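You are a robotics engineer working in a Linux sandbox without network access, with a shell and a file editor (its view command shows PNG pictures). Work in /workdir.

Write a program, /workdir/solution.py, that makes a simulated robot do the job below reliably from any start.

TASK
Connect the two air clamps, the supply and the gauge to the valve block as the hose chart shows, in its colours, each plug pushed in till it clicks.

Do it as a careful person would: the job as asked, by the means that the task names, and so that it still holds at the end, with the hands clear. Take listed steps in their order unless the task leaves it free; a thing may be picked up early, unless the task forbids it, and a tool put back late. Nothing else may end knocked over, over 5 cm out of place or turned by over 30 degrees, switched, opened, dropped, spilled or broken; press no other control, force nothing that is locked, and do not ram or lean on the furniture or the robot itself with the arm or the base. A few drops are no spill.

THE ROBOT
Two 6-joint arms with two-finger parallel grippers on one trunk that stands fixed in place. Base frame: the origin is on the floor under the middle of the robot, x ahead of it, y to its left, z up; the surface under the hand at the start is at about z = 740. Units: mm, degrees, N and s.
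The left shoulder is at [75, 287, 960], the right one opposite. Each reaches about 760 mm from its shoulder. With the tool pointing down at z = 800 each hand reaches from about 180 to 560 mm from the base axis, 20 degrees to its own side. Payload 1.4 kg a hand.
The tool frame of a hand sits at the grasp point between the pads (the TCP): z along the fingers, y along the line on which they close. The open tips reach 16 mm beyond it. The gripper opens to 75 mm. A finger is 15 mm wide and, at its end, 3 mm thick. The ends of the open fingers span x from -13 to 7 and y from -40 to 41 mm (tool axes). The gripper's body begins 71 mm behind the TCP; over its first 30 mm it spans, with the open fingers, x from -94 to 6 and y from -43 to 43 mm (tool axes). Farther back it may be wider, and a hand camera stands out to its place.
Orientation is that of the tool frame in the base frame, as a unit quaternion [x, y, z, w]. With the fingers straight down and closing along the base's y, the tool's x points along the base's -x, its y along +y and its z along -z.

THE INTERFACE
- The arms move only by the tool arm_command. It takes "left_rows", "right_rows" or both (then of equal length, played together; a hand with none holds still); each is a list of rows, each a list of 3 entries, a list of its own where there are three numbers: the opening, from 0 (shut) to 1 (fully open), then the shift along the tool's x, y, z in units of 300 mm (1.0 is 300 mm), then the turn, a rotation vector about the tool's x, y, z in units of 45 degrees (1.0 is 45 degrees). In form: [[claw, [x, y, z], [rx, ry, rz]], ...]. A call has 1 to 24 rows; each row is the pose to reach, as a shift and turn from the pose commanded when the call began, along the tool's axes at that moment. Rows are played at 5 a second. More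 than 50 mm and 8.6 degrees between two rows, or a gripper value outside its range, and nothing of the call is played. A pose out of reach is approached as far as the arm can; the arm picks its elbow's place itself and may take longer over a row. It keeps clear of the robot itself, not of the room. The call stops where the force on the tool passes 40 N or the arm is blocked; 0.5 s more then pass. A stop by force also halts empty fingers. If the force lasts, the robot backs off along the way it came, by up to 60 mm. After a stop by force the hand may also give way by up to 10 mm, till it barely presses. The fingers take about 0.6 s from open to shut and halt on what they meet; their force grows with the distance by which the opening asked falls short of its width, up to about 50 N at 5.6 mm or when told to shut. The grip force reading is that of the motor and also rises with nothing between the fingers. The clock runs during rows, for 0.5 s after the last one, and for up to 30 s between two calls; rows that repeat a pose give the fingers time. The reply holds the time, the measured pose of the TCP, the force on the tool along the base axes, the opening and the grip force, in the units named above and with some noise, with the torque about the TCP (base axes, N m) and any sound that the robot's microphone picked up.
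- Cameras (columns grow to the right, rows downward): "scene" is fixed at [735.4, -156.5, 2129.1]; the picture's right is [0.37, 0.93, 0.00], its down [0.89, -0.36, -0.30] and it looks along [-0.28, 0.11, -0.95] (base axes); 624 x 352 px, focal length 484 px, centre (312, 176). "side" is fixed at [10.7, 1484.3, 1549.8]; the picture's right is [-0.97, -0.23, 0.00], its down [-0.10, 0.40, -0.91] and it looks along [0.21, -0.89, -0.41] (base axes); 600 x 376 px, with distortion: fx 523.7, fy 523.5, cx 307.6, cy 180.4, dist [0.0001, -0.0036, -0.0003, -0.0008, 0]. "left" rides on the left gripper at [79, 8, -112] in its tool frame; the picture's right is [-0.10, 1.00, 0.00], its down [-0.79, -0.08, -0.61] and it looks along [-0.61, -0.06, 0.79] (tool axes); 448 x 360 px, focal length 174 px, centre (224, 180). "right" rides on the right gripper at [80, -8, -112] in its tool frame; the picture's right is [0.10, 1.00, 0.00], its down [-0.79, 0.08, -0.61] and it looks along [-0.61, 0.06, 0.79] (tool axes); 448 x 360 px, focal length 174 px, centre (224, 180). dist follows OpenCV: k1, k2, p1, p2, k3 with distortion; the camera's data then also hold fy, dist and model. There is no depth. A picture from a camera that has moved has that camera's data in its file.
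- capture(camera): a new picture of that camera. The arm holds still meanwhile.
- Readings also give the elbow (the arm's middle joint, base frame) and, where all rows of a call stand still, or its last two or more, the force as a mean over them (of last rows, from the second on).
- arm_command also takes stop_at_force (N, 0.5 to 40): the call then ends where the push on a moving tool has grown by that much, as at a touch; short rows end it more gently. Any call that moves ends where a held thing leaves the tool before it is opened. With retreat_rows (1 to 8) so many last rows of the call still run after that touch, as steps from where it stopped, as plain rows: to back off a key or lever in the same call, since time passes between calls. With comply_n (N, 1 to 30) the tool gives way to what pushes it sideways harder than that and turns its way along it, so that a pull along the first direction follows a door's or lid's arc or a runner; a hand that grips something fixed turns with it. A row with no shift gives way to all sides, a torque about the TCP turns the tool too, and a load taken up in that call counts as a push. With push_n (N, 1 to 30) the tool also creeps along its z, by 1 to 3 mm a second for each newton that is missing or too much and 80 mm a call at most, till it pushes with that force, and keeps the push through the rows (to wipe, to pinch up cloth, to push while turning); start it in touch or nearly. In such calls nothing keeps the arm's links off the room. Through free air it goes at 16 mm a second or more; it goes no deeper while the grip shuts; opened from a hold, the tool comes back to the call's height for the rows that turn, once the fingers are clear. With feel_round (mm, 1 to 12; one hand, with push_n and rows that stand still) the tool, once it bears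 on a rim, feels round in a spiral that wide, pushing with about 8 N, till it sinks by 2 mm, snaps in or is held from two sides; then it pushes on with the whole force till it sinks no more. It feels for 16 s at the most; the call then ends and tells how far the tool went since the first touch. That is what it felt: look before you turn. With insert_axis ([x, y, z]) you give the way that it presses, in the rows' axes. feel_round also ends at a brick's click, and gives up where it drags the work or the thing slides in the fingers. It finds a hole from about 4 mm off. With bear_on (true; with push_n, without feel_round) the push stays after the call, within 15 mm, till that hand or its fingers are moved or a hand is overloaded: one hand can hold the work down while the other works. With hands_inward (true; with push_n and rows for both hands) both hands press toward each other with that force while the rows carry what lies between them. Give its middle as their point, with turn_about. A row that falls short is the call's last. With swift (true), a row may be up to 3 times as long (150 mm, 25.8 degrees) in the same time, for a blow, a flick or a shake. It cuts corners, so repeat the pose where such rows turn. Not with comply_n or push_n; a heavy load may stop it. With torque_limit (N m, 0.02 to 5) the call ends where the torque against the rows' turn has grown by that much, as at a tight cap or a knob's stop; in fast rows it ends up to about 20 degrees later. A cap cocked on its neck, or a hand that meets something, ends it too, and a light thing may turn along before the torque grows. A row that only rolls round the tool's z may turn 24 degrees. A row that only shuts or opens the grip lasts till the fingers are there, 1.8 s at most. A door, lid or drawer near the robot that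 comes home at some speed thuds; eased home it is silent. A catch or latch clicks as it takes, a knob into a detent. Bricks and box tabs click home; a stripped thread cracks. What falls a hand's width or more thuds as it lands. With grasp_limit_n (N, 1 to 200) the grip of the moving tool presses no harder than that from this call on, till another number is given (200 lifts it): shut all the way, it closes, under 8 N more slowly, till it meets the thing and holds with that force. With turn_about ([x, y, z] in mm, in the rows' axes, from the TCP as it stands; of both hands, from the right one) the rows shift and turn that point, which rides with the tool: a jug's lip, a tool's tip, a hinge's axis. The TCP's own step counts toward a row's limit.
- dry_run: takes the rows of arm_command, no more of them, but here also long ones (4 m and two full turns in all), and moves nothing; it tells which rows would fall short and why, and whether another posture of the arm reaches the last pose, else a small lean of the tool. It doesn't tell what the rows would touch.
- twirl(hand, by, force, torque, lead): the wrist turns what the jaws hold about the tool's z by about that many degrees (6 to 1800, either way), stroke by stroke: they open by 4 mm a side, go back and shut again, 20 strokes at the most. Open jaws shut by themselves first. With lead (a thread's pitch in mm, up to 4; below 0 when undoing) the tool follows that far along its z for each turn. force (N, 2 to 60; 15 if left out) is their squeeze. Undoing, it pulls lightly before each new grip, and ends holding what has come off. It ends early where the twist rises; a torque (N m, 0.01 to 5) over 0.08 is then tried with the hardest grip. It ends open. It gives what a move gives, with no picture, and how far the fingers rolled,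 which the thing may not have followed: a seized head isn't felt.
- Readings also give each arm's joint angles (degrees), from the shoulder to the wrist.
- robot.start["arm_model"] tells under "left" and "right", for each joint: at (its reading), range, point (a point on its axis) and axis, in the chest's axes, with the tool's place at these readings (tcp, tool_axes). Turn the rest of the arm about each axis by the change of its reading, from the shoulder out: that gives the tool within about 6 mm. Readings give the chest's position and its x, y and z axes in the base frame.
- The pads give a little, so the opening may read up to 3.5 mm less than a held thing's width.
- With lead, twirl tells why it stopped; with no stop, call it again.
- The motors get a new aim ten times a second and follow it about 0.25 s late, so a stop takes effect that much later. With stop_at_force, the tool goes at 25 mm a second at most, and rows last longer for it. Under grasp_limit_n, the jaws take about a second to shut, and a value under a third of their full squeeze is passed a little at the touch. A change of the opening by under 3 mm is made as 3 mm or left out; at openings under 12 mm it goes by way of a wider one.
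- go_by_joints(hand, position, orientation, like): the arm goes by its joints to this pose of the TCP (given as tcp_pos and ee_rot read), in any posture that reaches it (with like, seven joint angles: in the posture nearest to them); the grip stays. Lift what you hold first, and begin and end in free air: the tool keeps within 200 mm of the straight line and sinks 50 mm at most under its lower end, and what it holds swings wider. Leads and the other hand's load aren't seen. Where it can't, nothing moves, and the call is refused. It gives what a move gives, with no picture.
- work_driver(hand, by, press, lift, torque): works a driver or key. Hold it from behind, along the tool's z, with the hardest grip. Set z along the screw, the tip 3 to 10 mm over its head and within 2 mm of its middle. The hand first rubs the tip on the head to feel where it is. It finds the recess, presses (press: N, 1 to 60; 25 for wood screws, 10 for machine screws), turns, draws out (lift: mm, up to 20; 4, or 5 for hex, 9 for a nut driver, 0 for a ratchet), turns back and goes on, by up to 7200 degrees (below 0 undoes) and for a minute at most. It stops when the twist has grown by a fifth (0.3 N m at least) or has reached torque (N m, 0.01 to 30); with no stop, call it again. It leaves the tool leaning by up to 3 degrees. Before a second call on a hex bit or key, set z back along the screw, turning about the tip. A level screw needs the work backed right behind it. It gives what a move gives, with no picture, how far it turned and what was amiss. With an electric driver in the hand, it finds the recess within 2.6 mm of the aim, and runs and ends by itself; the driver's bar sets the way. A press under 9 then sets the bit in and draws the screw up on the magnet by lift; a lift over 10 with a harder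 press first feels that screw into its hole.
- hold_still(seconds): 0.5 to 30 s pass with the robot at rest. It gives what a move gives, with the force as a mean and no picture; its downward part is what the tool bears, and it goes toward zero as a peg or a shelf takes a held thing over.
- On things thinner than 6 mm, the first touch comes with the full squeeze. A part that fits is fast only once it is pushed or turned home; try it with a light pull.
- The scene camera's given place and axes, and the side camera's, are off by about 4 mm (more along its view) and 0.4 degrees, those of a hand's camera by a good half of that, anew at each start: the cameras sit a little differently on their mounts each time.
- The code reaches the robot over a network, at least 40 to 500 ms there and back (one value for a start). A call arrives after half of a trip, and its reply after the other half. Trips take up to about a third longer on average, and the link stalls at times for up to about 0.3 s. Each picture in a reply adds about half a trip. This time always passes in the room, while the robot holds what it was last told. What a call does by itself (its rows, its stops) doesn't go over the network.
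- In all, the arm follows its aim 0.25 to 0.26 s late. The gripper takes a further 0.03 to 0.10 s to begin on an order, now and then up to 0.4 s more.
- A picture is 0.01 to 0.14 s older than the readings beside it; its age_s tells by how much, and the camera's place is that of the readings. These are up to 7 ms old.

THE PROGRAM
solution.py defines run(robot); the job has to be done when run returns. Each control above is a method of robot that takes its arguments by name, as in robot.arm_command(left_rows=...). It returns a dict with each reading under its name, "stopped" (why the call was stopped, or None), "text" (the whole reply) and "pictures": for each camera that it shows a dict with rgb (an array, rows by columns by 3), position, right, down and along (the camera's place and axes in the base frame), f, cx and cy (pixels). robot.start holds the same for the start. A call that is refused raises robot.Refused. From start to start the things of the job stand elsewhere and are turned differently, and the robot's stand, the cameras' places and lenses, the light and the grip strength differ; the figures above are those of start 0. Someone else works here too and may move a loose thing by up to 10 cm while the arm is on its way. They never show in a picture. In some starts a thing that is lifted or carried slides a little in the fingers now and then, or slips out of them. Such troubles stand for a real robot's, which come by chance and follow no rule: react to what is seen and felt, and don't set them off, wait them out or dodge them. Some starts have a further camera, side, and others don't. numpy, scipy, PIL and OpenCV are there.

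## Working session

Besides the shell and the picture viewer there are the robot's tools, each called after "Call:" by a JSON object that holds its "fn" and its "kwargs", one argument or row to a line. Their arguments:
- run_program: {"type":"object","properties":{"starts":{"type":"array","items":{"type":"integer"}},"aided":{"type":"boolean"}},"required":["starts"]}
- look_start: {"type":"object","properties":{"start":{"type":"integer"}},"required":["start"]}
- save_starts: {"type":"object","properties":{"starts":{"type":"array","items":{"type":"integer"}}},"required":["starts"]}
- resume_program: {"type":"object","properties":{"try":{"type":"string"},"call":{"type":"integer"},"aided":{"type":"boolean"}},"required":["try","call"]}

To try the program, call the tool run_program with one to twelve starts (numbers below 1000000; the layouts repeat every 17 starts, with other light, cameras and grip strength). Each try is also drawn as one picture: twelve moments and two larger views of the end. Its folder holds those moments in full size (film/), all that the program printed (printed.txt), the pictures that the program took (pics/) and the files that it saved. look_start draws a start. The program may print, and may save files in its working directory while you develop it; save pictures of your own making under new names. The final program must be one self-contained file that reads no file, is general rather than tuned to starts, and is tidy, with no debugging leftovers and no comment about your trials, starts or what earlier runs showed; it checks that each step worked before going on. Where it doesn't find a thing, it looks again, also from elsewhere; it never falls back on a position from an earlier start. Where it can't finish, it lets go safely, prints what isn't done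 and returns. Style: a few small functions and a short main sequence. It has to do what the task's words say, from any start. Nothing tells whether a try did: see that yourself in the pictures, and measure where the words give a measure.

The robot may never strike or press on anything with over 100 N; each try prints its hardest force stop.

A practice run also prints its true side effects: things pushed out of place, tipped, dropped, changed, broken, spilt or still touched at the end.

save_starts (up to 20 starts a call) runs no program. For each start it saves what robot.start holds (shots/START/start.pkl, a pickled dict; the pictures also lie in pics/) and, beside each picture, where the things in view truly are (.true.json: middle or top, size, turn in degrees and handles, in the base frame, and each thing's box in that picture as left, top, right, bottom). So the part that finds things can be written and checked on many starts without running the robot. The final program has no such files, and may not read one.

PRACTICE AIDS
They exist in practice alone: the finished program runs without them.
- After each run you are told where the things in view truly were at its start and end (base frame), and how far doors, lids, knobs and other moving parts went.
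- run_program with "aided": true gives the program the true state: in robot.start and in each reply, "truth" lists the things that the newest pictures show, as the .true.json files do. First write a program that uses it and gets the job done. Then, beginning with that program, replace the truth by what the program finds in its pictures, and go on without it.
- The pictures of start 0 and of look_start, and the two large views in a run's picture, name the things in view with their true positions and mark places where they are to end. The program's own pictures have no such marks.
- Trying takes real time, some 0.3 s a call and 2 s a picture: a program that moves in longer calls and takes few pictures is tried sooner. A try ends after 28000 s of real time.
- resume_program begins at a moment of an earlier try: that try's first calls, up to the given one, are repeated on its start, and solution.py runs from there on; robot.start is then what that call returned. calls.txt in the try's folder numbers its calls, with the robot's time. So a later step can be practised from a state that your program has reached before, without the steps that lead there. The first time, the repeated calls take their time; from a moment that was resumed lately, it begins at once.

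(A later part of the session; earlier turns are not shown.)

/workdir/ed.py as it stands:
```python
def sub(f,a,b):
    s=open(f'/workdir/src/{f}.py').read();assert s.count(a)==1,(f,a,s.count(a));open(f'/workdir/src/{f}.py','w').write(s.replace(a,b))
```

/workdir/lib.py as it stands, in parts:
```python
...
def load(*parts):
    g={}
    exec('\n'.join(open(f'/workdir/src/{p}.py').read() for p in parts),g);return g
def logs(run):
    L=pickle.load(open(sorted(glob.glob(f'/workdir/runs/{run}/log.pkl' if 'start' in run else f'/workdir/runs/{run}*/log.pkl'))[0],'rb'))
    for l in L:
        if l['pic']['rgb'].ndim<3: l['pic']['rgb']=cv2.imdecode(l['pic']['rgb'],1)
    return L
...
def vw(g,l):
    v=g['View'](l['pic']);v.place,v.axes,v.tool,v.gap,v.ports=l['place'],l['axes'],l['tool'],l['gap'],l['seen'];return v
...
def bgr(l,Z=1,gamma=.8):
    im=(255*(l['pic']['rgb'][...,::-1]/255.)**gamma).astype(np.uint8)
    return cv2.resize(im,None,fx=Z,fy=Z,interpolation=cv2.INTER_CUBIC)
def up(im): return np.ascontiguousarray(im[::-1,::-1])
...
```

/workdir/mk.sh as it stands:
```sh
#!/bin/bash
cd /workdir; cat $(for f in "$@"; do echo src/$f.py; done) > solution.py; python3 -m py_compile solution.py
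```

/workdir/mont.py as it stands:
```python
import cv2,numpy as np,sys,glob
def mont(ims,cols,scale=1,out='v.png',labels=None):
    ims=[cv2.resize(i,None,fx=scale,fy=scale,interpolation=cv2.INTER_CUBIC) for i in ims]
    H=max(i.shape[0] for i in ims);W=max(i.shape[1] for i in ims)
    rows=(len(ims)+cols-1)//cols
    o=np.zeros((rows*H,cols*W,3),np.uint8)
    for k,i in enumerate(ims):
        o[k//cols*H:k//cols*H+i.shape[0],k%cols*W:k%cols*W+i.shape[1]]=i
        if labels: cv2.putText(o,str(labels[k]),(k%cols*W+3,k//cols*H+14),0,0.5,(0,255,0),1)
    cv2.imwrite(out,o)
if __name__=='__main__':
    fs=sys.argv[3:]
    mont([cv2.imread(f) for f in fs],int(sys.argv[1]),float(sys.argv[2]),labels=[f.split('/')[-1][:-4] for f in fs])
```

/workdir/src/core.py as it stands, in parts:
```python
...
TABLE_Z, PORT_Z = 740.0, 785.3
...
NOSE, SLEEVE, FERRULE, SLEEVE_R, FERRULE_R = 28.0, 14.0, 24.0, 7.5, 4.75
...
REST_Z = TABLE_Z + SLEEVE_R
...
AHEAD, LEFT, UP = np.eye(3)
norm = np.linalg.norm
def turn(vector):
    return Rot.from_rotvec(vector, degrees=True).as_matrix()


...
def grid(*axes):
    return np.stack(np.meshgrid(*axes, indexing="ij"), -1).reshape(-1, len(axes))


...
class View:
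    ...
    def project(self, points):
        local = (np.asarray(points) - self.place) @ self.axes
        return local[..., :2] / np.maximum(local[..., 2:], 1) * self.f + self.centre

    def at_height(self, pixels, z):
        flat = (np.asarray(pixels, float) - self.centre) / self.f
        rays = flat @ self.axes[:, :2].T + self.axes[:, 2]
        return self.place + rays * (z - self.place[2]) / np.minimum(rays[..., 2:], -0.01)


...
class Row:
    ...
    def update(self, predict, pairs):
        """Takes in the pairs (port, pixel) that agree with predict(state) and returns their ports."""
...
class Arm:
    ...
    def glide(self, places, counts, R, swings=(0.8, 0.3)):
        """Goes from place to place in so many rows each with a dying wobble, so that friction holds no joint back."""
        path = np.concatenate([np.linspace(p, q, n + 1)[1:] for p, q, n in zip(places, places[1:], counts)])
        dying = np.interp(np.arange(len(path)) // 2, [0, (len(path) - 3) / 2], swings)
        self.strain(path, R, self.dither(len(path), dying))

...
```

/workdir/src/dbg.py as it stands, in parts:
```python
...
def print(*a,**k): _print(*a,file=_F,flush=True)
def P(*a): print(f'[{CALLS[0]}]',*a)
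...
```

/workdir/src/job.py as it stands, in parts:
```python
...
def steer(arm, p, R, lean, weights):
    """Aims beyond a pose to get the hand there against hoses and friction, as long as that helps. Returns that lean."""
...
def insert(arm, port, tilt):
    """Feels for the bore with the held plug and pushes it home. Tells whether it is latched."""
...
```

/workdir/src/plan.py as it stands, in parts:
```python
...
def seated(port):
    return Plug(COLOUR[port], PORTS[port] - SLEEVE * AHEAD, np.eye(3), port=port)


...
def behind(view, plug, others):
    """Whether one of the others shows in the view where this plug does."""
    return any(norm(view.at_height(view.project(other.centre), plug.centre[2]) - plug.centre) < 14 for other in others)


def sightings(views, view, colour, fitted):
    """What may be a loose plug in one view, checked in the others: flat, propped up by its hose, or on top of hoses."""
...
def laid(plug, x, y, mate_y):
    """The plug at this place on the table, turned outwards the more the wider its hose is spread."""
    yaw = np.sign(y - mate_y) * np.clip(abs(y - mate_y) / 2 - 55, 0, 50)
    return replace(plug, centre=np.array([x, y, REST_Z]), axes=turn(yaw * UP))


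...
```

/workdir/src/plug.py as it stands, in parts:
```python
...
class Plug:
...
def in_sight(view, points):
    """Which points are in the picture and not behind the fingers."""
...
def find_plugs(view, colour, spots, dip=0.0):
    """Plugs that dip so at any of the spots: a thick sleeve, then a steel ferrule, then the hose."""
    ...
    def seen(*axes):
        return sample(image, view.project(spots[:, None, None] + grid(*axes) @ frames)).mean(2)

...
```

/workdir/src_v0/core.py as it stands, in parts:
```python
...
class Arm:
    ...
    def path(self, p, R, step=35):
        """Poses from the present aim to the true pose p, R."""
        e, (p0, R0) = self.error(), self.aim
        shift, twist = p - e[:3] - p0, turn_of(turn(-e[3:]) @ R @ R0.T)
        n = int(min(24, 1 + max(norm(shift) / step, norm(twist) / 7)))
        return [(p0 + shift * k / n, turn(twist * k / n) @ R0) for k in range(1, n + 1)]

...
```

```bash
cd /workdir; for s in 85 102 119 153 170 187 204 221 238; do echo == $s; awk '/SURVEY left.*\[1, 2, 4, 5, 10\]/{f=1} f' runs/063_start$s/dbg.txt | grep -E "CONNECT|SHIFT|yellow|pick|insert|!|FETCH" | grep -vE "snap|links|blocked|again yellow.*[0-9] pic" | cut -c1-120 | head -16; done
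```

```text
== 85
        yellow [-102  386] y96 d13 s0.85 -> 3 e0.00 c0.00
        yellow [-190  380] y95 d0 s0.85 -> 0 e0.00 c4.00
[259] SHIFT yellow [-190  380] y95 d0 s0.85 to yellow [-110  446] y0 d-0 s0.85
[278]   pick (-108, 10) True [-180.4  262.6  759.2] [-16.4  15.3  95.3] w5.6 t399
[279]    ! ["left hand out of reach, approached as far as the arm can: row 20 (row 20: the arm would meet the robot's bo
[280]    ! ["left hand out of reach, approached as far as the arm can: row 6 (row 6: the arm would meet the robot's body
[281]    ! ["left hand out of reach, approached as far as the arm can: row 1 (row 1: the arm would meet the robot's body
[281]   laid yellow [-110  446] y0 d-0 s0.85
        yellow [-104  453] y3 d-5 s0.86 -> 0 e0.00 c1.93
        yellow [-150  257] y-36 d1 s0.96 -> 3 e0.00 c0.00
[294] CONNECT yellow [-150  257] y-36 d1 s0.96 -> 3 tilt 30
[303]   pick (0, 30.0) True [-160.0  264.4  762.2] [ -0.2   0.1 -36.8] w13.6 t437
[312]  insert 3 True
        yellow [-110  291] y47 d1 s0.91 -> 0 e0.00 c0.00
[323] CONNECT yellow [-110  291] y47 d1 s0.91 -> 0 tilt 30
[331]   pick (0, 30.0) True [-121.6  282.2  758.9] [  0.6   0.3  46.6] w13.6 t485
== 102
        yellow [-100  387] y96 d12 s0.85 -> 3 e0.00 c0.00
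        yellow [-190  380] y95 d0 s0.86 -> 0 e0.00 c4.00
[250] SHIFT yellow [-190  380] y95 d0 s0.86 to yellow [-110  447] y0 d-0 s0.86
[262]    ! ['left hand out of reach, approached as far as the arm can: row 13 (row 13: joint 6 at its end (1 is at the s
[263]    ! ['head pan, tilt: [-0.4, 63.2]']
[265]    ! ['head pan, tilt: [-0.4, 63.2]']
[266]    ! ['head pan, tilt: [-0.4, 63.2]']
[267]    ! ['head pan, tilt: [-0.4, 63.2]']
[268]    ! ['head pan, tilt: [-0.4, 63.2]']
[269]    ! ['head pan, tilt: [-0.4, 63.2]']
[269]   pick (-108, 10) True [-178.8  261.4  760.1] [-16.2  15.4  94.9] w5.4 t419
[270]    ! ["left hand out of reach, approached as far as the arm can: row 20 (row 20: the arm would meet the robot's bo
[271]    ! ["left hand out of reach, approached as far as the arm can: row 6 (row 6: the arm would meet the robot's body
[272]    ! ["left hand out of reach, approached as far as the arm can: row 1 (row 1: the arm would meet the robot's body
[272]   laid yellow [-110  447] y0 d-0 s0.86
[273]    ! ['head pan, tilt: [-0.4, 63.2]']
== 119
        yellow [-194  385] y96 d-0 s0.86 -> 0 e0.00 c4.00
        yellow [-107  385] y96 d14 s0.81 -> 3 e0.00 c0.00
[264] SHIFT yellow [-194  385] y96 d-0 s0.86 to yellow [-110  445] y0 d-0 s0.86
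[284]   pick (-108, 10) True [-178.6  265.6  761.9] [-16.3  15.5  91.1] w5.2 t423
[285]    ! ["left hand out of reach, approached as far as the arm can: row 19 (row 19: the arm would meet the robot's bo
[286]    ! ["left hand out of reach, approached as far as the arm can: row 6 (row 6: the arm would meet the robot's body
[287]    ! ["left hand out of reach, approached as far as the arm can: row 1 (row 1: the arm would meet the robot's body
[287]   laid yellow [-110  445] y0 d-0 s0.86
        yellow [-103  447] y3 d-5 s0.88 -> 0 e0.00 c1.89
        yellow [-144  255] y-35 d1 s0.89 -> 3 e0.00 c0.00
[300] CONNECT yellow [-144  255] y-35 d1 s0.89 -> 3 tilt 30
[308]   pick (0, 30.0) True [-158.3  261.9  760.5] [ -0.3   0.2 -35.2] w13.2 t459
[317]  insert 3 True
        yellow [-107  289] y46 d0 s0.94 -> 0 e0.00 c0.00
[328] CONNECT yellow [-107  289] y46 d0 s0.94 -> 0 tilt 30
[337]   pick (0, 30.0) True [-117.1  279.7  759.7] [  0.5   0.3  44.8] w13.6 t511
== 153
        yellow [-101  387] y96 d10 s0.74 -> 3 e0.00 c0.00
        yellow [-192  380] y96 d-1 s0.79 -> 0 e0.00 c4.00
[259] SHIFT yellow [-192  380] y96 d-1 s0.79 to yellow [-110  447] y0 d-0 s0.79
[271]    ! ['left hand out of reach, approached as far as the arm can: row 13 (row 13: joint 6 at its end (1 is at the s
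[272]    ! ['left hand out of reach, approached as far as the arm can: row 3 (row 3: joint 6 at its end (1 is at the sho
[279]   pick (-108, 10) True [-176.0  265.4  757.8] [-16.0  14.6  96.1] w5.3 t416
[280]    ! ["left hand out of reach, approached as far as the arm can: row 20 (row 20: the arm would meet the robot's bo
[281]    ! ["left hand out of reach, approached as far as the arm can: row 6 (row 6: the arm would meet the robot's body
[282]    ! ["left hand out of reach, approached as far as the arm can: row 1 (row 1: the arm would meet the robot's body
[282]   laid yellow [-110  447] y0 d-0 s0.79
        yellow [-108  454] y4 d-5 s0.80 -> 0 e0.00 c2.21
        yellow [-129  274] y-27 d-1 s0.91 -> 3 e0.00 c0.00
[295] CONNECT yellow [-129  274] y-27 d-1 s0.91 -> 3 tilt 30
[303]   pick (0, 30.0) True [-144.1  281.0  758.5] [  0.1   0.5 -27.6] w13.4 t453
[312]  insert 3 True
        yellow [-109  290] y45 d0 s0.91 -> 0 e0.00 c0.00
== 170
        yellow [-123  386] y104 d13 s0.86 -> 3 e0.00 c0.00
        yellow [-204  373] y99 d4 s0.74 -> 0 e0.00 c4.00
[261] SHIFT yellow [-204  373] y99 d4 s0.74 to yellow [-110  446] y0 d-0 s0.74
[281]   pick (-108, 0) True [-181.5  259.5  760.5] [-26.2  21.9  98.8] w5.5 t541
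[282]   laid yellow [-110  446] y0 d-0 s0.74
        yellow [-103  439] y7 d-1 s0.80 -> 0 e0.00 c1.76
        yellow [-142  247] y-33 d1 s0.87 -> 3 e0.00 c0.00
[295] CONNECT yellow [-142  247] y-33 d1 s0.87 -> 3 tilt 30
[303]   pick (0, 30.0) True [-154.3  256.2  760.6] [ -0.0   0.1 -33.2] w13.3 t586
[312]  insert 3 True
        yellow [-107  286] y44 d1 s0.91 -> 0 e0.00 c0.00
[323] CONNECT yellow [-107  286] y44 d1 s0.91 -> 0 tilt 30
[331]   pick (0, 30.0) True [-118.8  278.1  759.0] [  0.5   0.0  43.9] w13.6 t649
[345]  insert 0 True
== 187
        yellow [-104  385] y96 d15 s0.82 -> 3 e0.00 c0.00
        yellow [-193  380] y96 d1 s0.85 -> 0 e0.00 c4.00
[269] SHIFT yellow [-193  380] y96 d1 s0.85 to yellow [-110  445] y0 d-0 s0.85
[285]   pick (-108, 0) True [-181.1  265.6  760.6] [-24.8  23.0  93.6] w5.0 t441
[286]   laid yellow [-110  445] y0 d-0 s0.85
        yellow [-109  445] y7 d-2 s0.83 -> 0 e0.00 c1.76
        yellow [-144  246] y-34 d1 s0.87 -> 3 e0.00 c0.00
[299] CONNECT yellow [-144  246] y-34 d1 s0.87 -> 3 tilt 30
[307]   pick (0, 30.0) True [-154.9  255.1  761.0] [  0.2  -0.0 -34.1] w13.4 t476
[322]  insert 3 True
        yellow [-111  294] y47 d1 s0.95 -> 0 e0.00 c0.00
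[333] CONNECT yellow [-111  294] y47 d1 s0.95 -> 0 tilt 30
[341]   pick (0, 30.0) True [-122.4  282.2  758.2] [  0.6   0.2  46.1] w13.4 t538
[356]  insert 0 True
== 204
        yellow [-193  382] y92 d0 s0.90 -> 0 e0.00 c3.99
        yellow [-101  380] y93 d13 s0.84 -> 3 e0.00 c0.00
[261] SHIFT yellow [-193  382] y92 d0 s0.90 to yellow [-110  440] y0 d-0 s0.90
[280]   pick (-108, 10) True [-188.4  263.0  760.9] [-15.8  15.7  90.7] w5.3 t427
[281]    ! ["left hand out of reach, approached as far as the arm can: row 18 (row 18: the arm would meet the robot's bo
[282]    ! ["left hand out of reach, approached as far as the arm can: row 6 (row 6: the arm would meet the robot's body
[283]    ! ["left hand out of reach, approached as far as the arm can: row 1 (row 1: the arm would meet the robot's body
[283]   laid yellow [-110  440] y0 d-0 s0.90
        yellow [-101  444] y3 d-5 s0.87 -> 0 e0.00 c1.92
        yellow [-137  256] y-32 d1 s0.90 -> 3 e0.00 c0.00
[296] CONNECT yellow [-137  256] y-32 d1 s0.90 -> 3 tilt 30
[306]   pick (0, 30.0) True [-150.7  263.6  760.0] [ -0.3   0.2 -32.5] w13.5 t468
[315]  insert 3 True
        yellow [-108  292] y45 d1 s0.94 -> 0 e0.00 c0.00
[326] CONNECT yellow [-108  292] y45 d1 s0.94 -> 0 tilt 30
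[334]   pick (0, 30.0) True [-117.7  281.8  759.6] [  0.0   0.1  44.8] w13.5 t519
== 221
        yellow [-109  389] y99 d13 s0.85 -> 3 e0.00 c0.00
        yellow [-194  383] y100 d-1 s0.88 -> 0 e0.05 c4.05
[255] SHIFT yellow [-194  383] y100 d-1 s0.88 to yellow [-110  449] y0 d-0 s0.88
[271]   pick (-108, 0) True [-177.3  267.6  761.2] [-25.0  22.7  93.9] w5.5 t477
[272]   laid yellow [-110  449] y0 d-0 s0.88
        yellow [-112  453] y10 d-2 s0.76 -> 0 e0.00 c2.84
        yellow [-90 312] y-7 d-1 s0.86 -> 3 e0.00 c0.00
[285] CONNECT yellow [-90 312] y-7 d-1 s0.86 -> 3 tilt 30
[293]   pick (0, 30.0) True [-104.2  313.8  758.7] [ 0.0  0.4 -7.5] w13.3 t516
[302]  insert 3 True
        yellow [-104  301] y46 d-1 s0.92 -> 0 e0.00 c0.00
        yellow [ 10  85] y9 d-9 s0.62 -> None e5.26 
[313] CONNECT yellow [-104  301] y46 d-1 s0.92 -> 0 tilt 30
[321]   pick (0, 30.0) True [-114.9  291.3  759.0] [  0.3   0.1  46.1] w13.7 t574
[335]  insert 0 True
== 238
        yellow [-120  386] y102 d14 s0.83 -> 3 e0.00 c0.00
        yellow [-204  377] y99 d4 s0.76 -> 0 e0.00 c4.00
[276] SHIFT yellow [-204  377] y99 d4 s0.76 to yellow [-110  446] y0 d-0 s0.76
[296]   pick (-108, 0) True [-181.8  262.9  761.1] [-26.2  21.7  98.2] w5.1 t494
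[297]   laid yellow [-110  446] y0 d-0 s0.76
        yellow [-109  443] y4 d-5 s0.86 -> 0 e0.00 c1.97
        yellow [-129  259] y-28 d1 s0.89 -> 3 e0.00 c0.00
[310] CONNECT yellow [-129  259] y-28 d1 s0.89 -> 3 tilt 30
[318]   pick (0, 30.0) True [-140.1  266.4  761.1] [ -0.0  -0.4 -27.9] w13.7 t532
[328]  insert 3 True
        yellow [-107  287] y44 d1 s0.90 -> 0 e0.00 c0.00
[339] CONNECT yellow [-107  287] y44 d1 s0.90 -> 0 tilt 30
[347]   pick (0, 30.0) True [-116.7  278.4  760.0] [ 0.2 -0.0 42.9] w13.7 t589
[361]  insert 0 True
```

```bash
cd /workdir; awk '/SURVEY left/{f=1} f' runs/063_start136/dbg.txt | grep -E "SURVEY|CONNECT|SHIFT|yellow|pick|insert|!|FETCH|carry|out" | grep -vE "snap|links|blocked" | cut -c1-140
```

```text
[131] SURVEY left pic 24 [10] t188
        yellow [-139  408] y33 d-0 s0.91 -> 0 e0.00 c2.31
        yellow [-106  340] y41 d4 s0.89 -> 3 e0.00 c0.00
[138] CONNECT blue [-76 162] y-2 d-1 s0.90 -> 5 tilt 30
[147]   pick (0, 30.0) True [-86.5 158.2 760.4] [-0.1 -0.2 -2.1] w13.4 t212
[148]   carry [-77.0  25.0 792.3] 792 err [ 5.0  2.2  5.1] w 13.4
[156]  insert 5 True
[164] SURVEY left pic 29 [5, 10] t244
        yellow [-173  343] y64 d1 s0.91 -> 0 e0.00 c1.50
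        yellow [-98 291] y66 d4 s0.88 -> 3 e0.00 c0.00
[167] CONNECT blue [-58 263] y43 d-0 s0.89 -> 1 tilt 30
[175]   pick (0, 30.0) True [-67.7 250.8 759.4] [  0.3   0.2  42.2] w13.4 t266
[176]   carry [-77.0 245.0 792.3] 792 err [-4.8 -3.8 -6.0] w 13.4
[185]  insert 1 True
[193] SURVEY left pic 34 [1, 5, 10] t298
        yellow [-177  338] y70 d3 s0.93 -> 0 e0.00 c2.99
        yellow [-109  321] y83 d17 s0.90 -> 3 e0.00 c0.00
[198] CONNECT red [-118  120] y4 d-0 s0.94 -> 2 tilt 30
[206]   pick (0, 30.0) True [-132.9  119.4  759.3] [ 0.3  0.0  3.8] w13.4 t319
[207]   carry [-77.0 201.0 792.3] 792 err [-11.9  -1.4  -4.7] w 13.4
[215]  insert 2 True
[223] SURVEY left pic 39 [1, 2, 5, 10] t349
        yellow [-101  386] y96 d16 s0.80 -> 3 e0.00 c0.00
        yellow [-192  381] y96 d0 s0.88 -> 0 e0.00 c4.00
[226] CONNECT red [-97  20] y-41 d1 s0.82 -> 4 tilt 30
[229]    out [-5 -6  0]
[235]   pick (0, 30.0) True [-111.5   25.5  757.6] [  0.0   0.1 -40.7] w13.4 t374
[236]   carry [-77.0  69.0 792.3] 834 err [-2.3 -3.7 11.8] w 13.4
[244]  insert 4 True
[252] SURVEY left pic 44 [1, 2, 4, 5, 10] t406
        yellow [-101  388] y95 d13 s0.80 -> 3 e0.00 c0.00
        yellow [-191  381] y97 d-0 s0.90 -> 0 e0.00 c4.00
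[255] SHIFT yellow [-191  381] y97 d-0 s0.90 to yellow [-110  448] y0 d-0 s0.90
[266]    again yellow [-189  382] y97 d-0 s0.93 hose -108 pic 47
[270]   pick (-108, 0) False [-177.7  265.3  759.3] [-25.2  22.6  93.9] w2.1 t427
[278] SURVEY left pic 48 [1, 2, 4, 5, 10] t438
        yellow [-101  388] y94 d15 s0.77 -> 3 e0.00 c0.00
        yellow [-191  382] y96 d1 s0.83 -> 0 e0.00 c4.00
[281] SHIFT yellow [-191  382] y96 d1 s0.83 to yellow [-110  448] y0 d-0 s0.83
[292]    again yellow [-184  383] y94 d-0 s0.91 hose -86 pic 51
[297]   pick (-86, 0) False [-173.7  289.0  758.6] [-24.4  23.0  91.5] w2.4 t463
[305] SURVEY left pic 52 [1, 2, 4, 5, 10] t474
        yellow [-101  388] y96 d13 s0.86 -> 3 e0.00 c0.00
        yellow [-190  381] y100 d-1 s0.76 -> 0 e0.00 c4.00
[310] CONNECT yellow [-101  388] y96 d13 s0.86 -> 3 tilt 30
[313]    again yellow [-101  389] y96 d15 s0.86 pic 55
[320]   pick (0, 30.0) True [-100.2  373.2  760.4] [-0.4  0.2 96.0] w13.4 t499
[322]   carry [-77.0 113.0 792.3] 834 err [ 10.6   8.0   9.4] w 13.4
[335]  insert 3 True
[343] SURVEY left pic 57 [1, 2, 3, 4, 5, 10] t546
        yellow [ 12  84] y9 d-7 s0.65 -> 0 e5.12 c5.12
[347] SHIFT yellow [ 12  84] y9 d-7 s0.65 to yellow [-80 234] y7 d-0 s0.65
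[358]   pick (-64, 22) False [-75.0  77.5 809.8] [ 0.5  7.9  9.0] w1.1 t557
[366] SURVEY left pic 61 [1, 2, 3, 4, 5, 10] t567
        yellow [  16  271] y31 d5 s0.32 -> 0 e5.26 c5.26
[370] SHIFT yellow [  16  271] y31 d5 s0.32 to yellow [-80 295] y38 d-0 s0.32
[381]    again yellow [  22  259] y21 d-0 s1.00 hose -86 pic 64
[381]    out [-75  24   0]
[389]    ! ['row 4 (left hand): the held thing left the tool']
[389]   pick (-86, 30) False [-84.9 228.6 760.1] [ 0.8 -0.3 21.1] w1.4 t598
[397] SURVEY left pic 65 [1, 2, 3, 4, 5, 10] t608
        yellow [  15  274] y34 d0 s0.73 -> 0 e5.48 c5.48
[401] SHIFT yellow [  15  274] y34 d0 s0.73 to yellow [-80 298] y39 d-0 s0.73
[412]    again yellow [  22  256] y19 d-0 s0.39 hose -108 pic 68
[412]    out [-75  24   0]
[417]   pick (-108, 22) True [-110.2  225.3  784.4] [-6.8 -2.8 20.6] w5.1 t632
[418]   carry [-173.7  222.2  756.2] 832 err [ 66.0 -10.1  31.1] w 5.3
[418]   laid yellow [-80 298] y39 d-0 s0.73
[426] SURVEY left pic 69 [1, 2, 3, 4, 5, 10] t646
[432] SURVEY left pic 72 [1, 2, 3, 4, 5, 10] t655
        yellow [  12  269] y30 d6 s0.41 -> 0 e5.07 c5.07
[436] SHIFT yellow [  12  269] y30 d6 s0.41 to yellow [-80 293] y36 d-0 s0.41
[447]    again yellow [  18  258] y21 d-0 s0.96 hose -108 pic 75
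[447]    out [-75  24   0]
[452]    ! ['heard: pop']
[452]   pick (-108, 22) True [-158.6  235.0  764.3] [-2.2  6.0 21.3] w4.5 t679
[453]   carry [-176.8  221.4  756.2] 832 err [ 4.9 -2.7  5.3] w 4.5
[453]   laid yellow [-80 293] y36 d-0 s0.41
[461] SURVEY left pic 76 [2, 3, 4, 5, 10] t692
        yellow [-14 244] y20 d0 s0.89 -> 0 e3.91 c3.91
[467] SURVEY left pic 79 [2, 3, 4, 5, 10] t702
        yellow [-14 243] y21 d1 s0.80 -> 0 e4.06 c4.06
[471] CONNECT blue [-66 258] y14 d18 s0.79 -> 1 tilt 30
[483]   pick (0, 30.0) True [-74.4 252.7 759.8] [-0.2 -0.1 14.0] w13.4 t731
[484]   carry [-77.0 245.0 792.3] 792 err [-3.1  2.1 -4.0] w 13.4
[492]  insert 1 True
[500] SURVEY left pic 84 [1, 2, 3, 4, 5, 10] t761
        yellow [ -8 245] y21 d1 s0.61 -> 0 e5.00 c5.00
[503] CONNECT yellow [ -8 245] y21 d1 s0.61 -> 0 tilt 30
[506]    again yellow [ -8 244] y20 d4 s0.61 pic 87
[506]    out [-50  18   0]
[509]   pick (0, 30.0) False [-54.7 257.2 772.9] [  6.0   6.1  18.9] w25.0 t779
[517] SURVEY left pic 88 [1, 2, 3, 4, 5, 10] t789
        yellow [ -5 245] y20 d-1 s0.55 -> 0 e5.70 c5.70
[521] SHIFT yellow [ -5 245] y20 d-1 s0.55 to yellow [-80 269] y25 d-0 s0.55
[532]    again yellow [ -5 245] y20 d-0 s0.78 hose -42 pic 91
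[532]    out [-55  18   0]
[537]   pick (-42, 30) False [-64.8 225.3 759.6] [  3.0   4.6  18.7] w1.3 t814
Not done: no yellow plug has clicked into SUPPLY OUT.
```

```bash
cd /workdir; grep -hE "pick \(-(42|64|86|108|1[0-9][0-9])" runs/05[6-9]*/dbg.txt runs/06*/dbg.txt | cut -c1-110 | awk '{$1="";print}' | sort -t, -k2 | head -60; cat > t29.py <<'E'
from lib import *
g=load('core','plug','plan');globals().update({k:g[k] for k in g if not k.startswith('__')})
L=logs('063_start136');k=57
V=[vw(g,l) for l in L[k:k+3]];fit=[seated(3)]
for i,v in enumerate(V):
    print(i,v.place,v.at_height(v.project(fit[0].centre),REST_Z))
    for z,dip in [(REST_Z, 0), (REST_Z + 6, 24), (PORT_Z - 2, 0)]:
        spots = grid(np.arange(-330, 30, 2.5), np.arange(-650, 650, 2.5), [z])
        for q in find_plugs(v,'yellow',spots[in_sight(v,spots)],dip): print('   guess',z,q.centre,round(q.yaw),round(q.score,2),behind(v,q,fit),norm(v.at_height(v.project(fit[0].centre),z)-q.centre).round())
    for _,p in sightings(V,v,'yellow',fit): print('   SEEN',p.centre,p.yaw,p.score)
mont([up(bgr(l,1.5)) for l in L[k:k+3]]+[up(bgr(L[i],1.5)) for i in (47,51,62)],3)
E
python t29.py
```

```text
 pick (-86, 0) False [-173.7 289.0 758.6] [-24.4 23.0 91.5] w2.4 t463
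 pick (-108, 0) False [-177.7 265.3 759.3] [-25.2 22.6 93.9] w2.1 t427
 pick (-108, 0) True [-177.3 267.6 761.2] [-25.0 22.7 93.9] w5.5 t477
 pick (-108, 0) True [-181.1 265.6 760.6] [-24.8 23.0 93.6] w5.0 t441
 pick (-108, 0) True [-181.5 259.5 760.5] [-26.2 21.9 98.8] w5.5 t541
 pick (-108, 0) True [-181.8 262.9 761.1] [-26.2 21.7 98.2] w5.1 t494
 pick (-163.0, 0) True [-229.5 212.7 764.6] [-3.5 29.5 11.7] w4.8 t539
 pick (-108, 10) True [-176.0 265.4 757.8] [-16.0 14.6 96.1] w5.3 t416
 pick (-108, 10) True [-178.6 265.6 761.9] [-16.3 15.5 91.1] w5.2 t423
 pick (-108, 10) True [-178.8 261.4 760.1] [-16.2 15.4 94.9] w5.4 t419
 pick (-108, 10) True [-180.4 262.6 759.2] [-16.4 15.3 95.3] w5.6 t399
 pick (-108, 10) True [-188.4 263.0 760.9] [-15.8 15.7 90.7] w5.3 t427
 pick (-64, 22) False [-75.0 77.5 809.8] [ 0.5 7.9 9.0] w1.1 t557
 pick (-108, 22) True [-110.2 225.3 784.4] [-6.8 -2.8 20.6] w5.1 t632
 pick (-108, 22) True [-158.6 235.0 764.3] [-2.2 6.0 21.3] w4.5 t679
 pick (-42, 30) False [-64.8 225.3 759.6] [ 3.0 4.6 18.7] w1.3 t814
 pick (-86, 30) False [-84.9 228.6 760.1] [ 0.8 -0.3 21.1] w1.4 t598
 pick (-42, 30.0) False [ -65.4 -210.7 761.8] [ -3.8 3.0 -22.3] w1.7 t905
 pick (-64, 30.0) False [-121.6 -14.9 803.9] [ 0.1 3.4 101.3] w2.5 t528
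 pick (-64, 30.0) False [-176.8 218.3 765.2] [ 0.0 0.0 -62.6] w1.8 t728
 pick (-42, 30.0) False [-50.7 231.7 812.2] [ 0.1 -0.0 31.3] w2.1 t709
 pick (-42, 30.0) False [-51.5 362.0 804.5] [ 0.0 0.5 -1.0] w1.7 t700
 pick (-42, 30.0) False [-52.0 232.4 810.6] [ 0.0 0.2 32.8] w1.0 t1478
 pick (-42, 30.0) False [-52.5 361.0 810.7] [-0.2 0.3 -0.8] w2.9 t1388
 pick (-42, 30.0) False [-65.5 344.9 825.8] [ 0.2 -1.7 -1.0] w2.0 t1406
 pick (-64, 30.0) False [-68.4 221.7 763.2] [ 4.3 3.1 31.6] w1.0 t1668
 pick (-64, 30.0) False [-70.5 224.7 804.7] [ 0.3 0.5 30.2] w2.8 t1392
 pick (-64, 30.0) False [-70.7 367.0 811.8] [ 0.5 -0.2 -0.4] w1.7 t1309
 pick (-64, 30.0) False [-74.3 361.1 810.9] [-0.3 0.2 -0.8] w2.0 t1487
 pick (-42, 30.0) False [-74.3 46.7 807.6] [-0.2 1.1 8.1] w2.7 t209
 pick (-64, 30.0) False [-76.5 238.7 759.2] [ 6.3 5.5 28.9] w25.2 t1546
 pick (-64, 30.0) False [-89.7 338.2 825.4] [-0.1 -0.1 -0.7] w1.7 t1538
 pick (-64, 30.0) True [-101.9 -219.3 775.0] [ 2.2 -5.3 -21.1] w5.0 t1005
 pick (-42, 30.0) True [-103.1 -251.0 761.8] [ 0.0 -0.6 -14.1] w5.2 t1298
 pick (-42, 30.0) True [-105.2 259.4 760.3] [ 0.8 -0.1 16.9] w5.0 t818
 pick (-86, 30.0) True [-143.4 -234.9 761.9] [ 0.1 0.3 24.2] w5.1 t1400
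 pick (-86, 30.0) True [-148.1 243.1 760.2] [ 0.5 0.8 21.0] w5.2 t707
 pick (-42, 30.0) True [-190.2 156.6 759.4] [ 0.1 0.4 -22.6] w5.2 t359
 pick (-42, 30.0) True [-91.3 -38.4 769.2] [-3.8 -2.8 16.2] w5.0 t1417
0 [-274.9  161.1 1060. ] [ 21.9 103.  747.5]
1 [-168.1  327.2  978.7] [ 16.1  67.6 747.5]
   guess 747.5 [ 10.   82.5 747.5] 7 0.43 False 16.0
   guess 783.3 [-15.  120.  783.3] 0 0.64 True 12.0
   SEEN [ 12.   84.1 749.3] 8.683851790098664 0.6536891460418701
2 [-153.1  124.7  972.9] [ 14.  107.  747.5]
   guess 747.5 [ 12.5 107.5 747.5] 0 0.33 True 2.0
   guess 783.3 [-12.5 110.  783.3] 0 0.46 True 0.0
```

View /workdir/v.png

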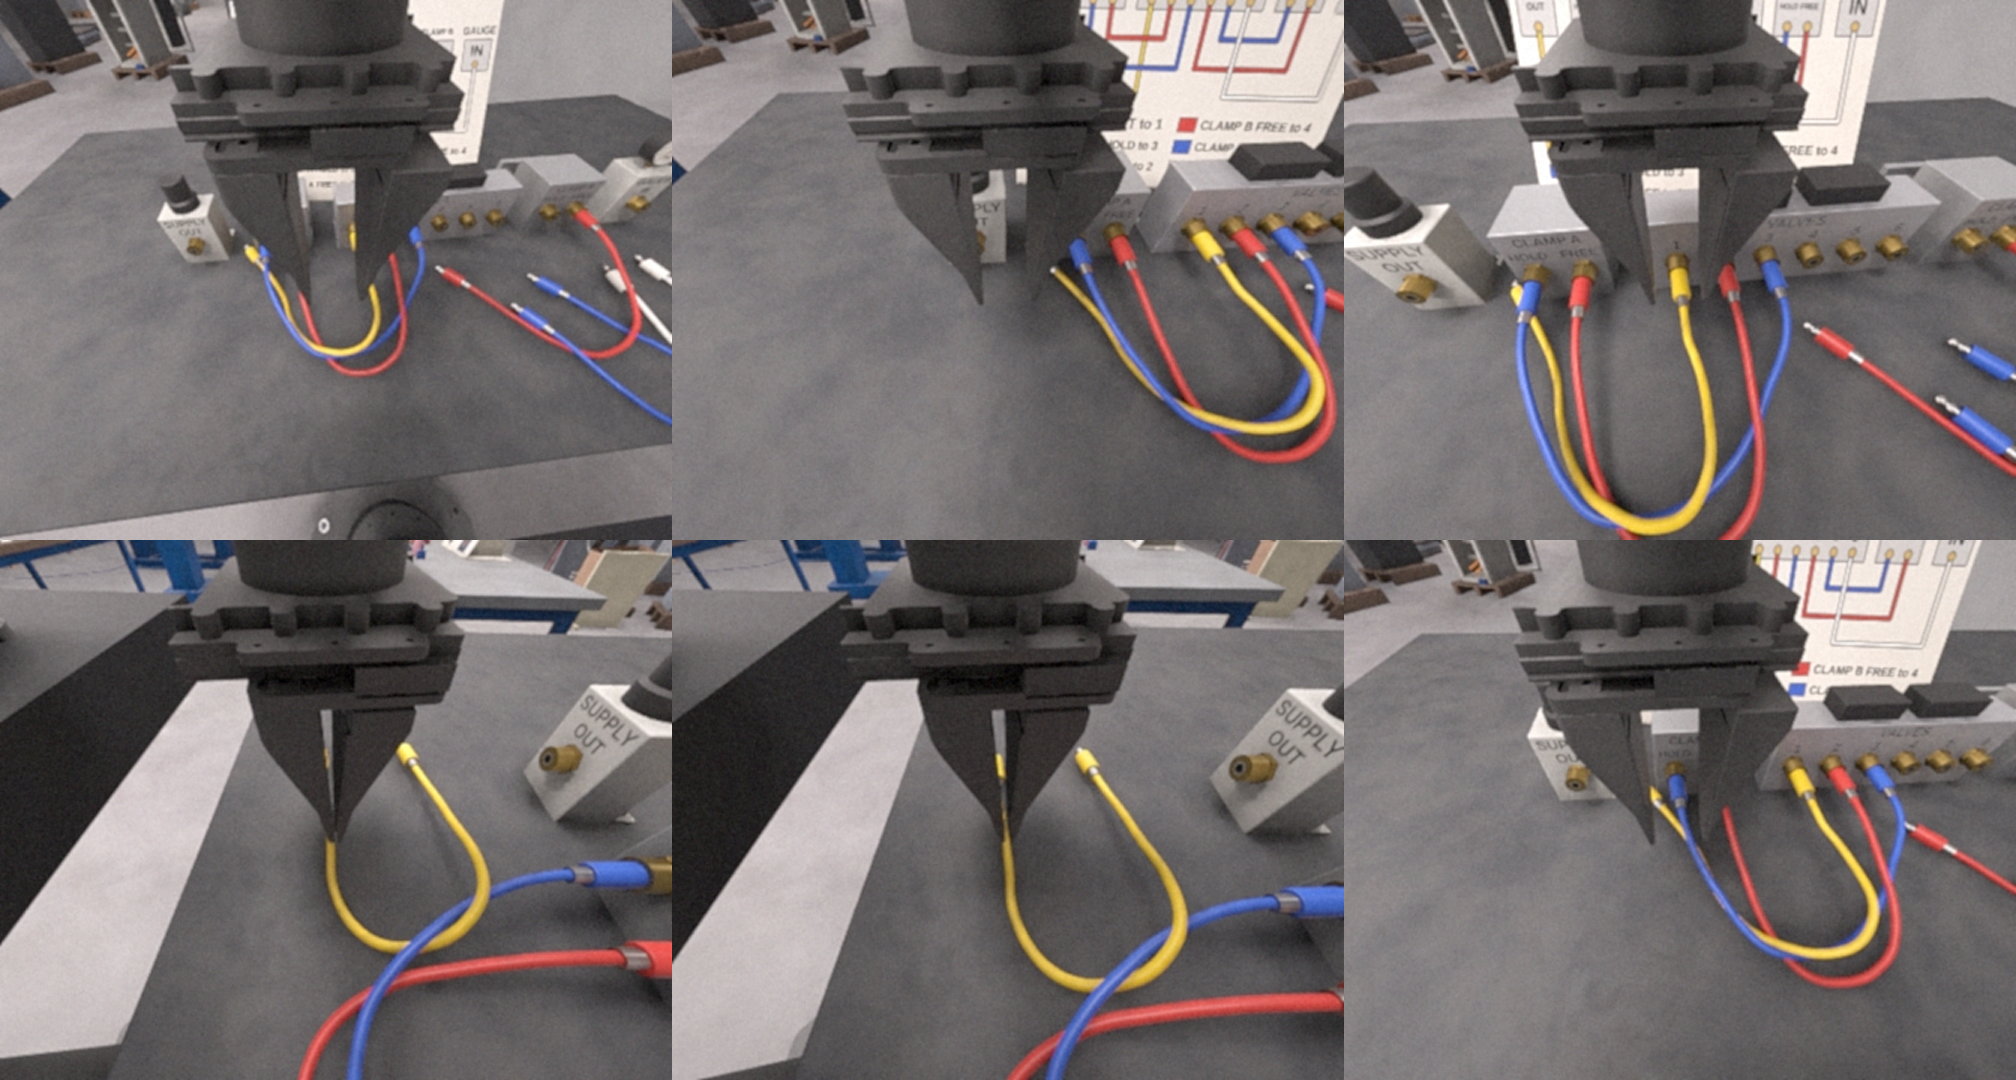

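```bash
cd /workdir; cp -r src src_v12; python - <<'E'
import sys; sys.path.insert(0,'/workdir')
from ed import sub
sub('job','''        steer(arm, flat, R, lean, [0, 0, 1])
        p = flat
''','''        steer(arm, flat, R, lean, [0, 0, 1])
        p = flat
    elif along < -FERRULE:
        arm.glide([p + lean, p + lean - 6 * UP, p + lean - 6 * UP], (4, 3), R, (0.6, 0.3))
''')
sub('job','''    Tells whether the fingers hold something of the right width.
''','''    A thin hose is taken with the fingertips right down on the table. Tells whether the grip has the right width.
''')
sub('job','abs(plug.yaw) > 110','abs(plug.yaw) > 135')
sub('job','grid([-110, -80], [60, 30])','grid([-90], [75, 45])')
sub('job','''[laid(rear, x, y + side * apart, y) for x, apart in grid([-90], [75, 45])]''','''[laid(rear, -90, y + side * apart, y) for apart in (75, 45, 15)]''')
sub('job','shifts[plug.port] < 2:','shifts[plug.port] < 4:')
sub('plug','np.arange(-105, 106, 7.5)','np.arange(-127.5, 128, 7.5)')
sub('plan','''def behind(view, plug, others):
    """Whether one of the others shows in the view where this plug does."""
    return any(norm(view.at_height(view.project(other.centre), plug.centre[2]) - plug.centre) < 14 for other in others)
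''','''def behind(view, plug, others, near):
    """Whether one of the others shows in the view so near to where this plug does."""
    places = [view.at_height(view.project(other.centre), plug.centre[2]) for other in others]
    return any(norm(place - plug.centre) < near for place in places)
''')
sub('plan','behind(view, guess, fitted)','behind(view, guess, fitted, 22)')
sub('plan','behind(view, plug, plugs)','behind(view, plug, plugs, 14)')
E
nproc; grep -c "head pan" runs/063_start102/dbg.txt; cat > t30.py <<'E'
from lib import *
import os,multiprocessing as mp
def ld(d):
    g={};exec('\n'.join(open(f'/workdir/{d}/{p}.py').read() for p in ('core','plug','plan')),g);return g
def job(run):
    G=[ld('src_v11'),ld('src')];L=logs(run);out=[];n=0
    for k in [i for i in range(len(L)-2) if all(l.get('tag')=='survey' for l in L[i:i+3]) and L[i]['tool'][0][2]>920]:
        R=[]
        for g in G:
            sc=g['Scene']([vw(g,l) for l in L[k:k+3]],set(L[k+2]['filled']),[])
            R.append([(p.colour,*p.centre[:2].round().astype(int).tolist(),round(p.yaw),p.port,round(float(p.score),2)) for p in sc.plugs])
        same=lambda a,b:a[0]==b[0] and abs(a[1]-b[1])+abs(a[2]-b[2])<8 and a[4]==b[4]
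        gone=[a for a in R[0] if not any(same(a,b) for b in R[1])];new=[b for b in R[1] if not any(same(a,b) for a in R[0])];n+=1
        if gone or new: out.append(f'{run} {k} {L[k]["side"]} gone {gone} new {new}')
    return n,out
if __name__=='__main__':
    runs=[r.split('/')[-1] for r in sorted(glob.glob('runs/05[89]_start*'))][:int(sys.argv[1])]
    with mp.Pool(os.cpu_count()) as P:
        N=0
        for n,out in P.imap(job,runs):
            N+=n
            for o in out: print(o,flush=True)
    print(N)
E
OMP_NUM_THREADS=1 OPENBLAS_NUM_THREADS=1 timeout 560 python t30.py 17
```

```text
2
205
058_start51 32 left gone [('red', 16, -293, 12, None, 0.37)] new []
058_start51 52 left gone [('red', 17, -292, 8, None, 0.45)] new []
058_start51 58 left gone [('red', 8, 39, 8, None, 0.56), ('yellow', 11, 84, 7, None, 0.63)] new [('red', 2, 45, -6, None, 0.44)]
058_start51 69 left gone [('red', 12, 31, 2, None, 0.56)] new [('red', 2, 45, -8, None, 0.39)]
058_start51 96 right gone [('white', -11, 266, 106, None, 0.34)] new [('white', -120, 83, 131, None, 0.29)]
058_start52 28 left gone [('red', 15, -298, 16, None, 0.48)] new []
058_start53 24 left gone [('white', -76, -312, -17, None, 0.72)] new [('white', -73, -319, 5, None, 0.71)]
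058_start54 42 right gone [] new [('red', -128, -35, -131, None, 0.29)]
058_start54 69 left gone [('blue', -122, -216, 29, 9, 0.9), ('blue', -172, -153, 27, 7, 0.79)] new [('blue', -122, -216, 29, None, 0.9), ('blue', -172, -153, 27, None, 0.79), ('blue', -190, -259, -121, None, 0.36)]
058_start54 85 left gone [('blue', 11, -26, 12, None, 0.28)] new [('blue', -190, -258, -121, None, 0.29)]
058_start54 93 right gone [] new [('blue', -154, 164, -130, None, 0.3)]
058_start54 98 right gone [] new [('blue', -156, 164, -130, None, 0.31)]
058_start54 102 right gone [] new [('blue', -155, 169, -126, None, 0.3)]
058_start54 106 right gone [('blue', -136, 84, -27, None, 0.31)] new [('blue', -155, 163, -133, None, 0.33)]
058_start54 110 right gone [] new [('blue', -157, 165, -131, None, 0.29)]
058_start54 115 right gone [] new [('blue', -155, 163, -132, None, 0.31)]
058_start55 50 left gone [('red', 17, -293, 12, None, 0.49)] new []
058_start56 70 right gone [('white', -101, 75, 10, None, 0.29)] new []
058_start57 27 left gone [('red', 17, -291, 8, None, 0.48)] new []
058_start58 31 left gone [('red', 18, -293, 15, None, 0.48)] new []
058_start58 51 left gone [('red', 17, -292, 9, None, 0.48)] new []
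058_start58 62 left gone [('red', 17, -292, 9, None, 0.49)] new []
058_start58 67 left gone [('blue', 13, -28, 11, None, 0.27)] new []
058_start58 72 left gone [('blue', 13, -28, 11, None, 0.27)] new []
058_start58 77 left gone [('blue', 12, -28, 12, None, 0.26)] new []
058_start58 93 right gone [('white', 3, 271, 79, None, 0.3)] new []
058_start58 98 right gone [('white', 3, 267, 43, None, 0.3)] new []
```

```bash
cd /workdir; python - <<'E'
import sys; sys.path.insert(0,'/workdir')
from ed import sub
sub('plug','''    headings = turn(np.outer(np.arange(-127.5, 128, 7.5), UP)) @ turn(dip * LEFT)
''','''    yaws = np.arange(-127.5, 128, 7.5)
    headings = turn(np.outer(yaws, UP)) @ turn(dip * LEFT)
''')
sub('plug','''              * (1 - steel * seen([-21, -18], [-2, 2], [4.5])))''','''              * (1 - steel * seen([-21, -18], [-2, 2], [4.5])) * np.where(abs(yaws) > 105, 0.6, 1))''')
E
OMP_NUM_THREADS=1 OPENBLAS_NUM_THREADS=1 timeout 570 python t30.py 14 | grep -v "new \[\]"
```

```text
058_start51 58 left gone [('red', 8, 39, 8, None, 0.56), ('yellow', 11, 84, 7, None, 0.63)] new [('red', 2, 45, -6, None, 0.44)]
058_start51 69 left gone [('red', 12, 31, 2, None, 0.56)] new [('red', 2, 45, -8, None, 0.39)]
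058_start54 85 left gone [('blue', -122, -216, 31, None, 0.89), ('blue', -172, -152, 28, None, 0.78), ('blue', 11, -26, 12, None, 0.28)] new [('blue', -122, -216, 31, 9, 0.89), ('blue', -172, -152, 28, 7, 0.78)]
```

```bash
cd /workdir; ./mk.sh core plug plan job dbg; cat sm2.sh
```

```text
#!/bin/bash
python3 sm.py $1 x | sed -E 's/<laid[^>]*>/laid/; s/t\([^)]*\) //g; s/ s[01]\.[0-9]+//; s/ p([0-9]+) t[0-9]+/ p\1/; s/13N:[0-9.]+ (35N:[0-9.]+ )?\*35N:[0-9.]+ //; s/pick\+ (h )+//; s/o$//; s/13N:[0-9.]+ -1N:[-0-9.]+ <holds 1 False> (h )+/miss /g' | grep -vE -- "-> [0-9]+ (tilt 38 )?(a\([^)]*\) )?OK$" | grep -vE "^$|^o$" | cut -c1-170
```

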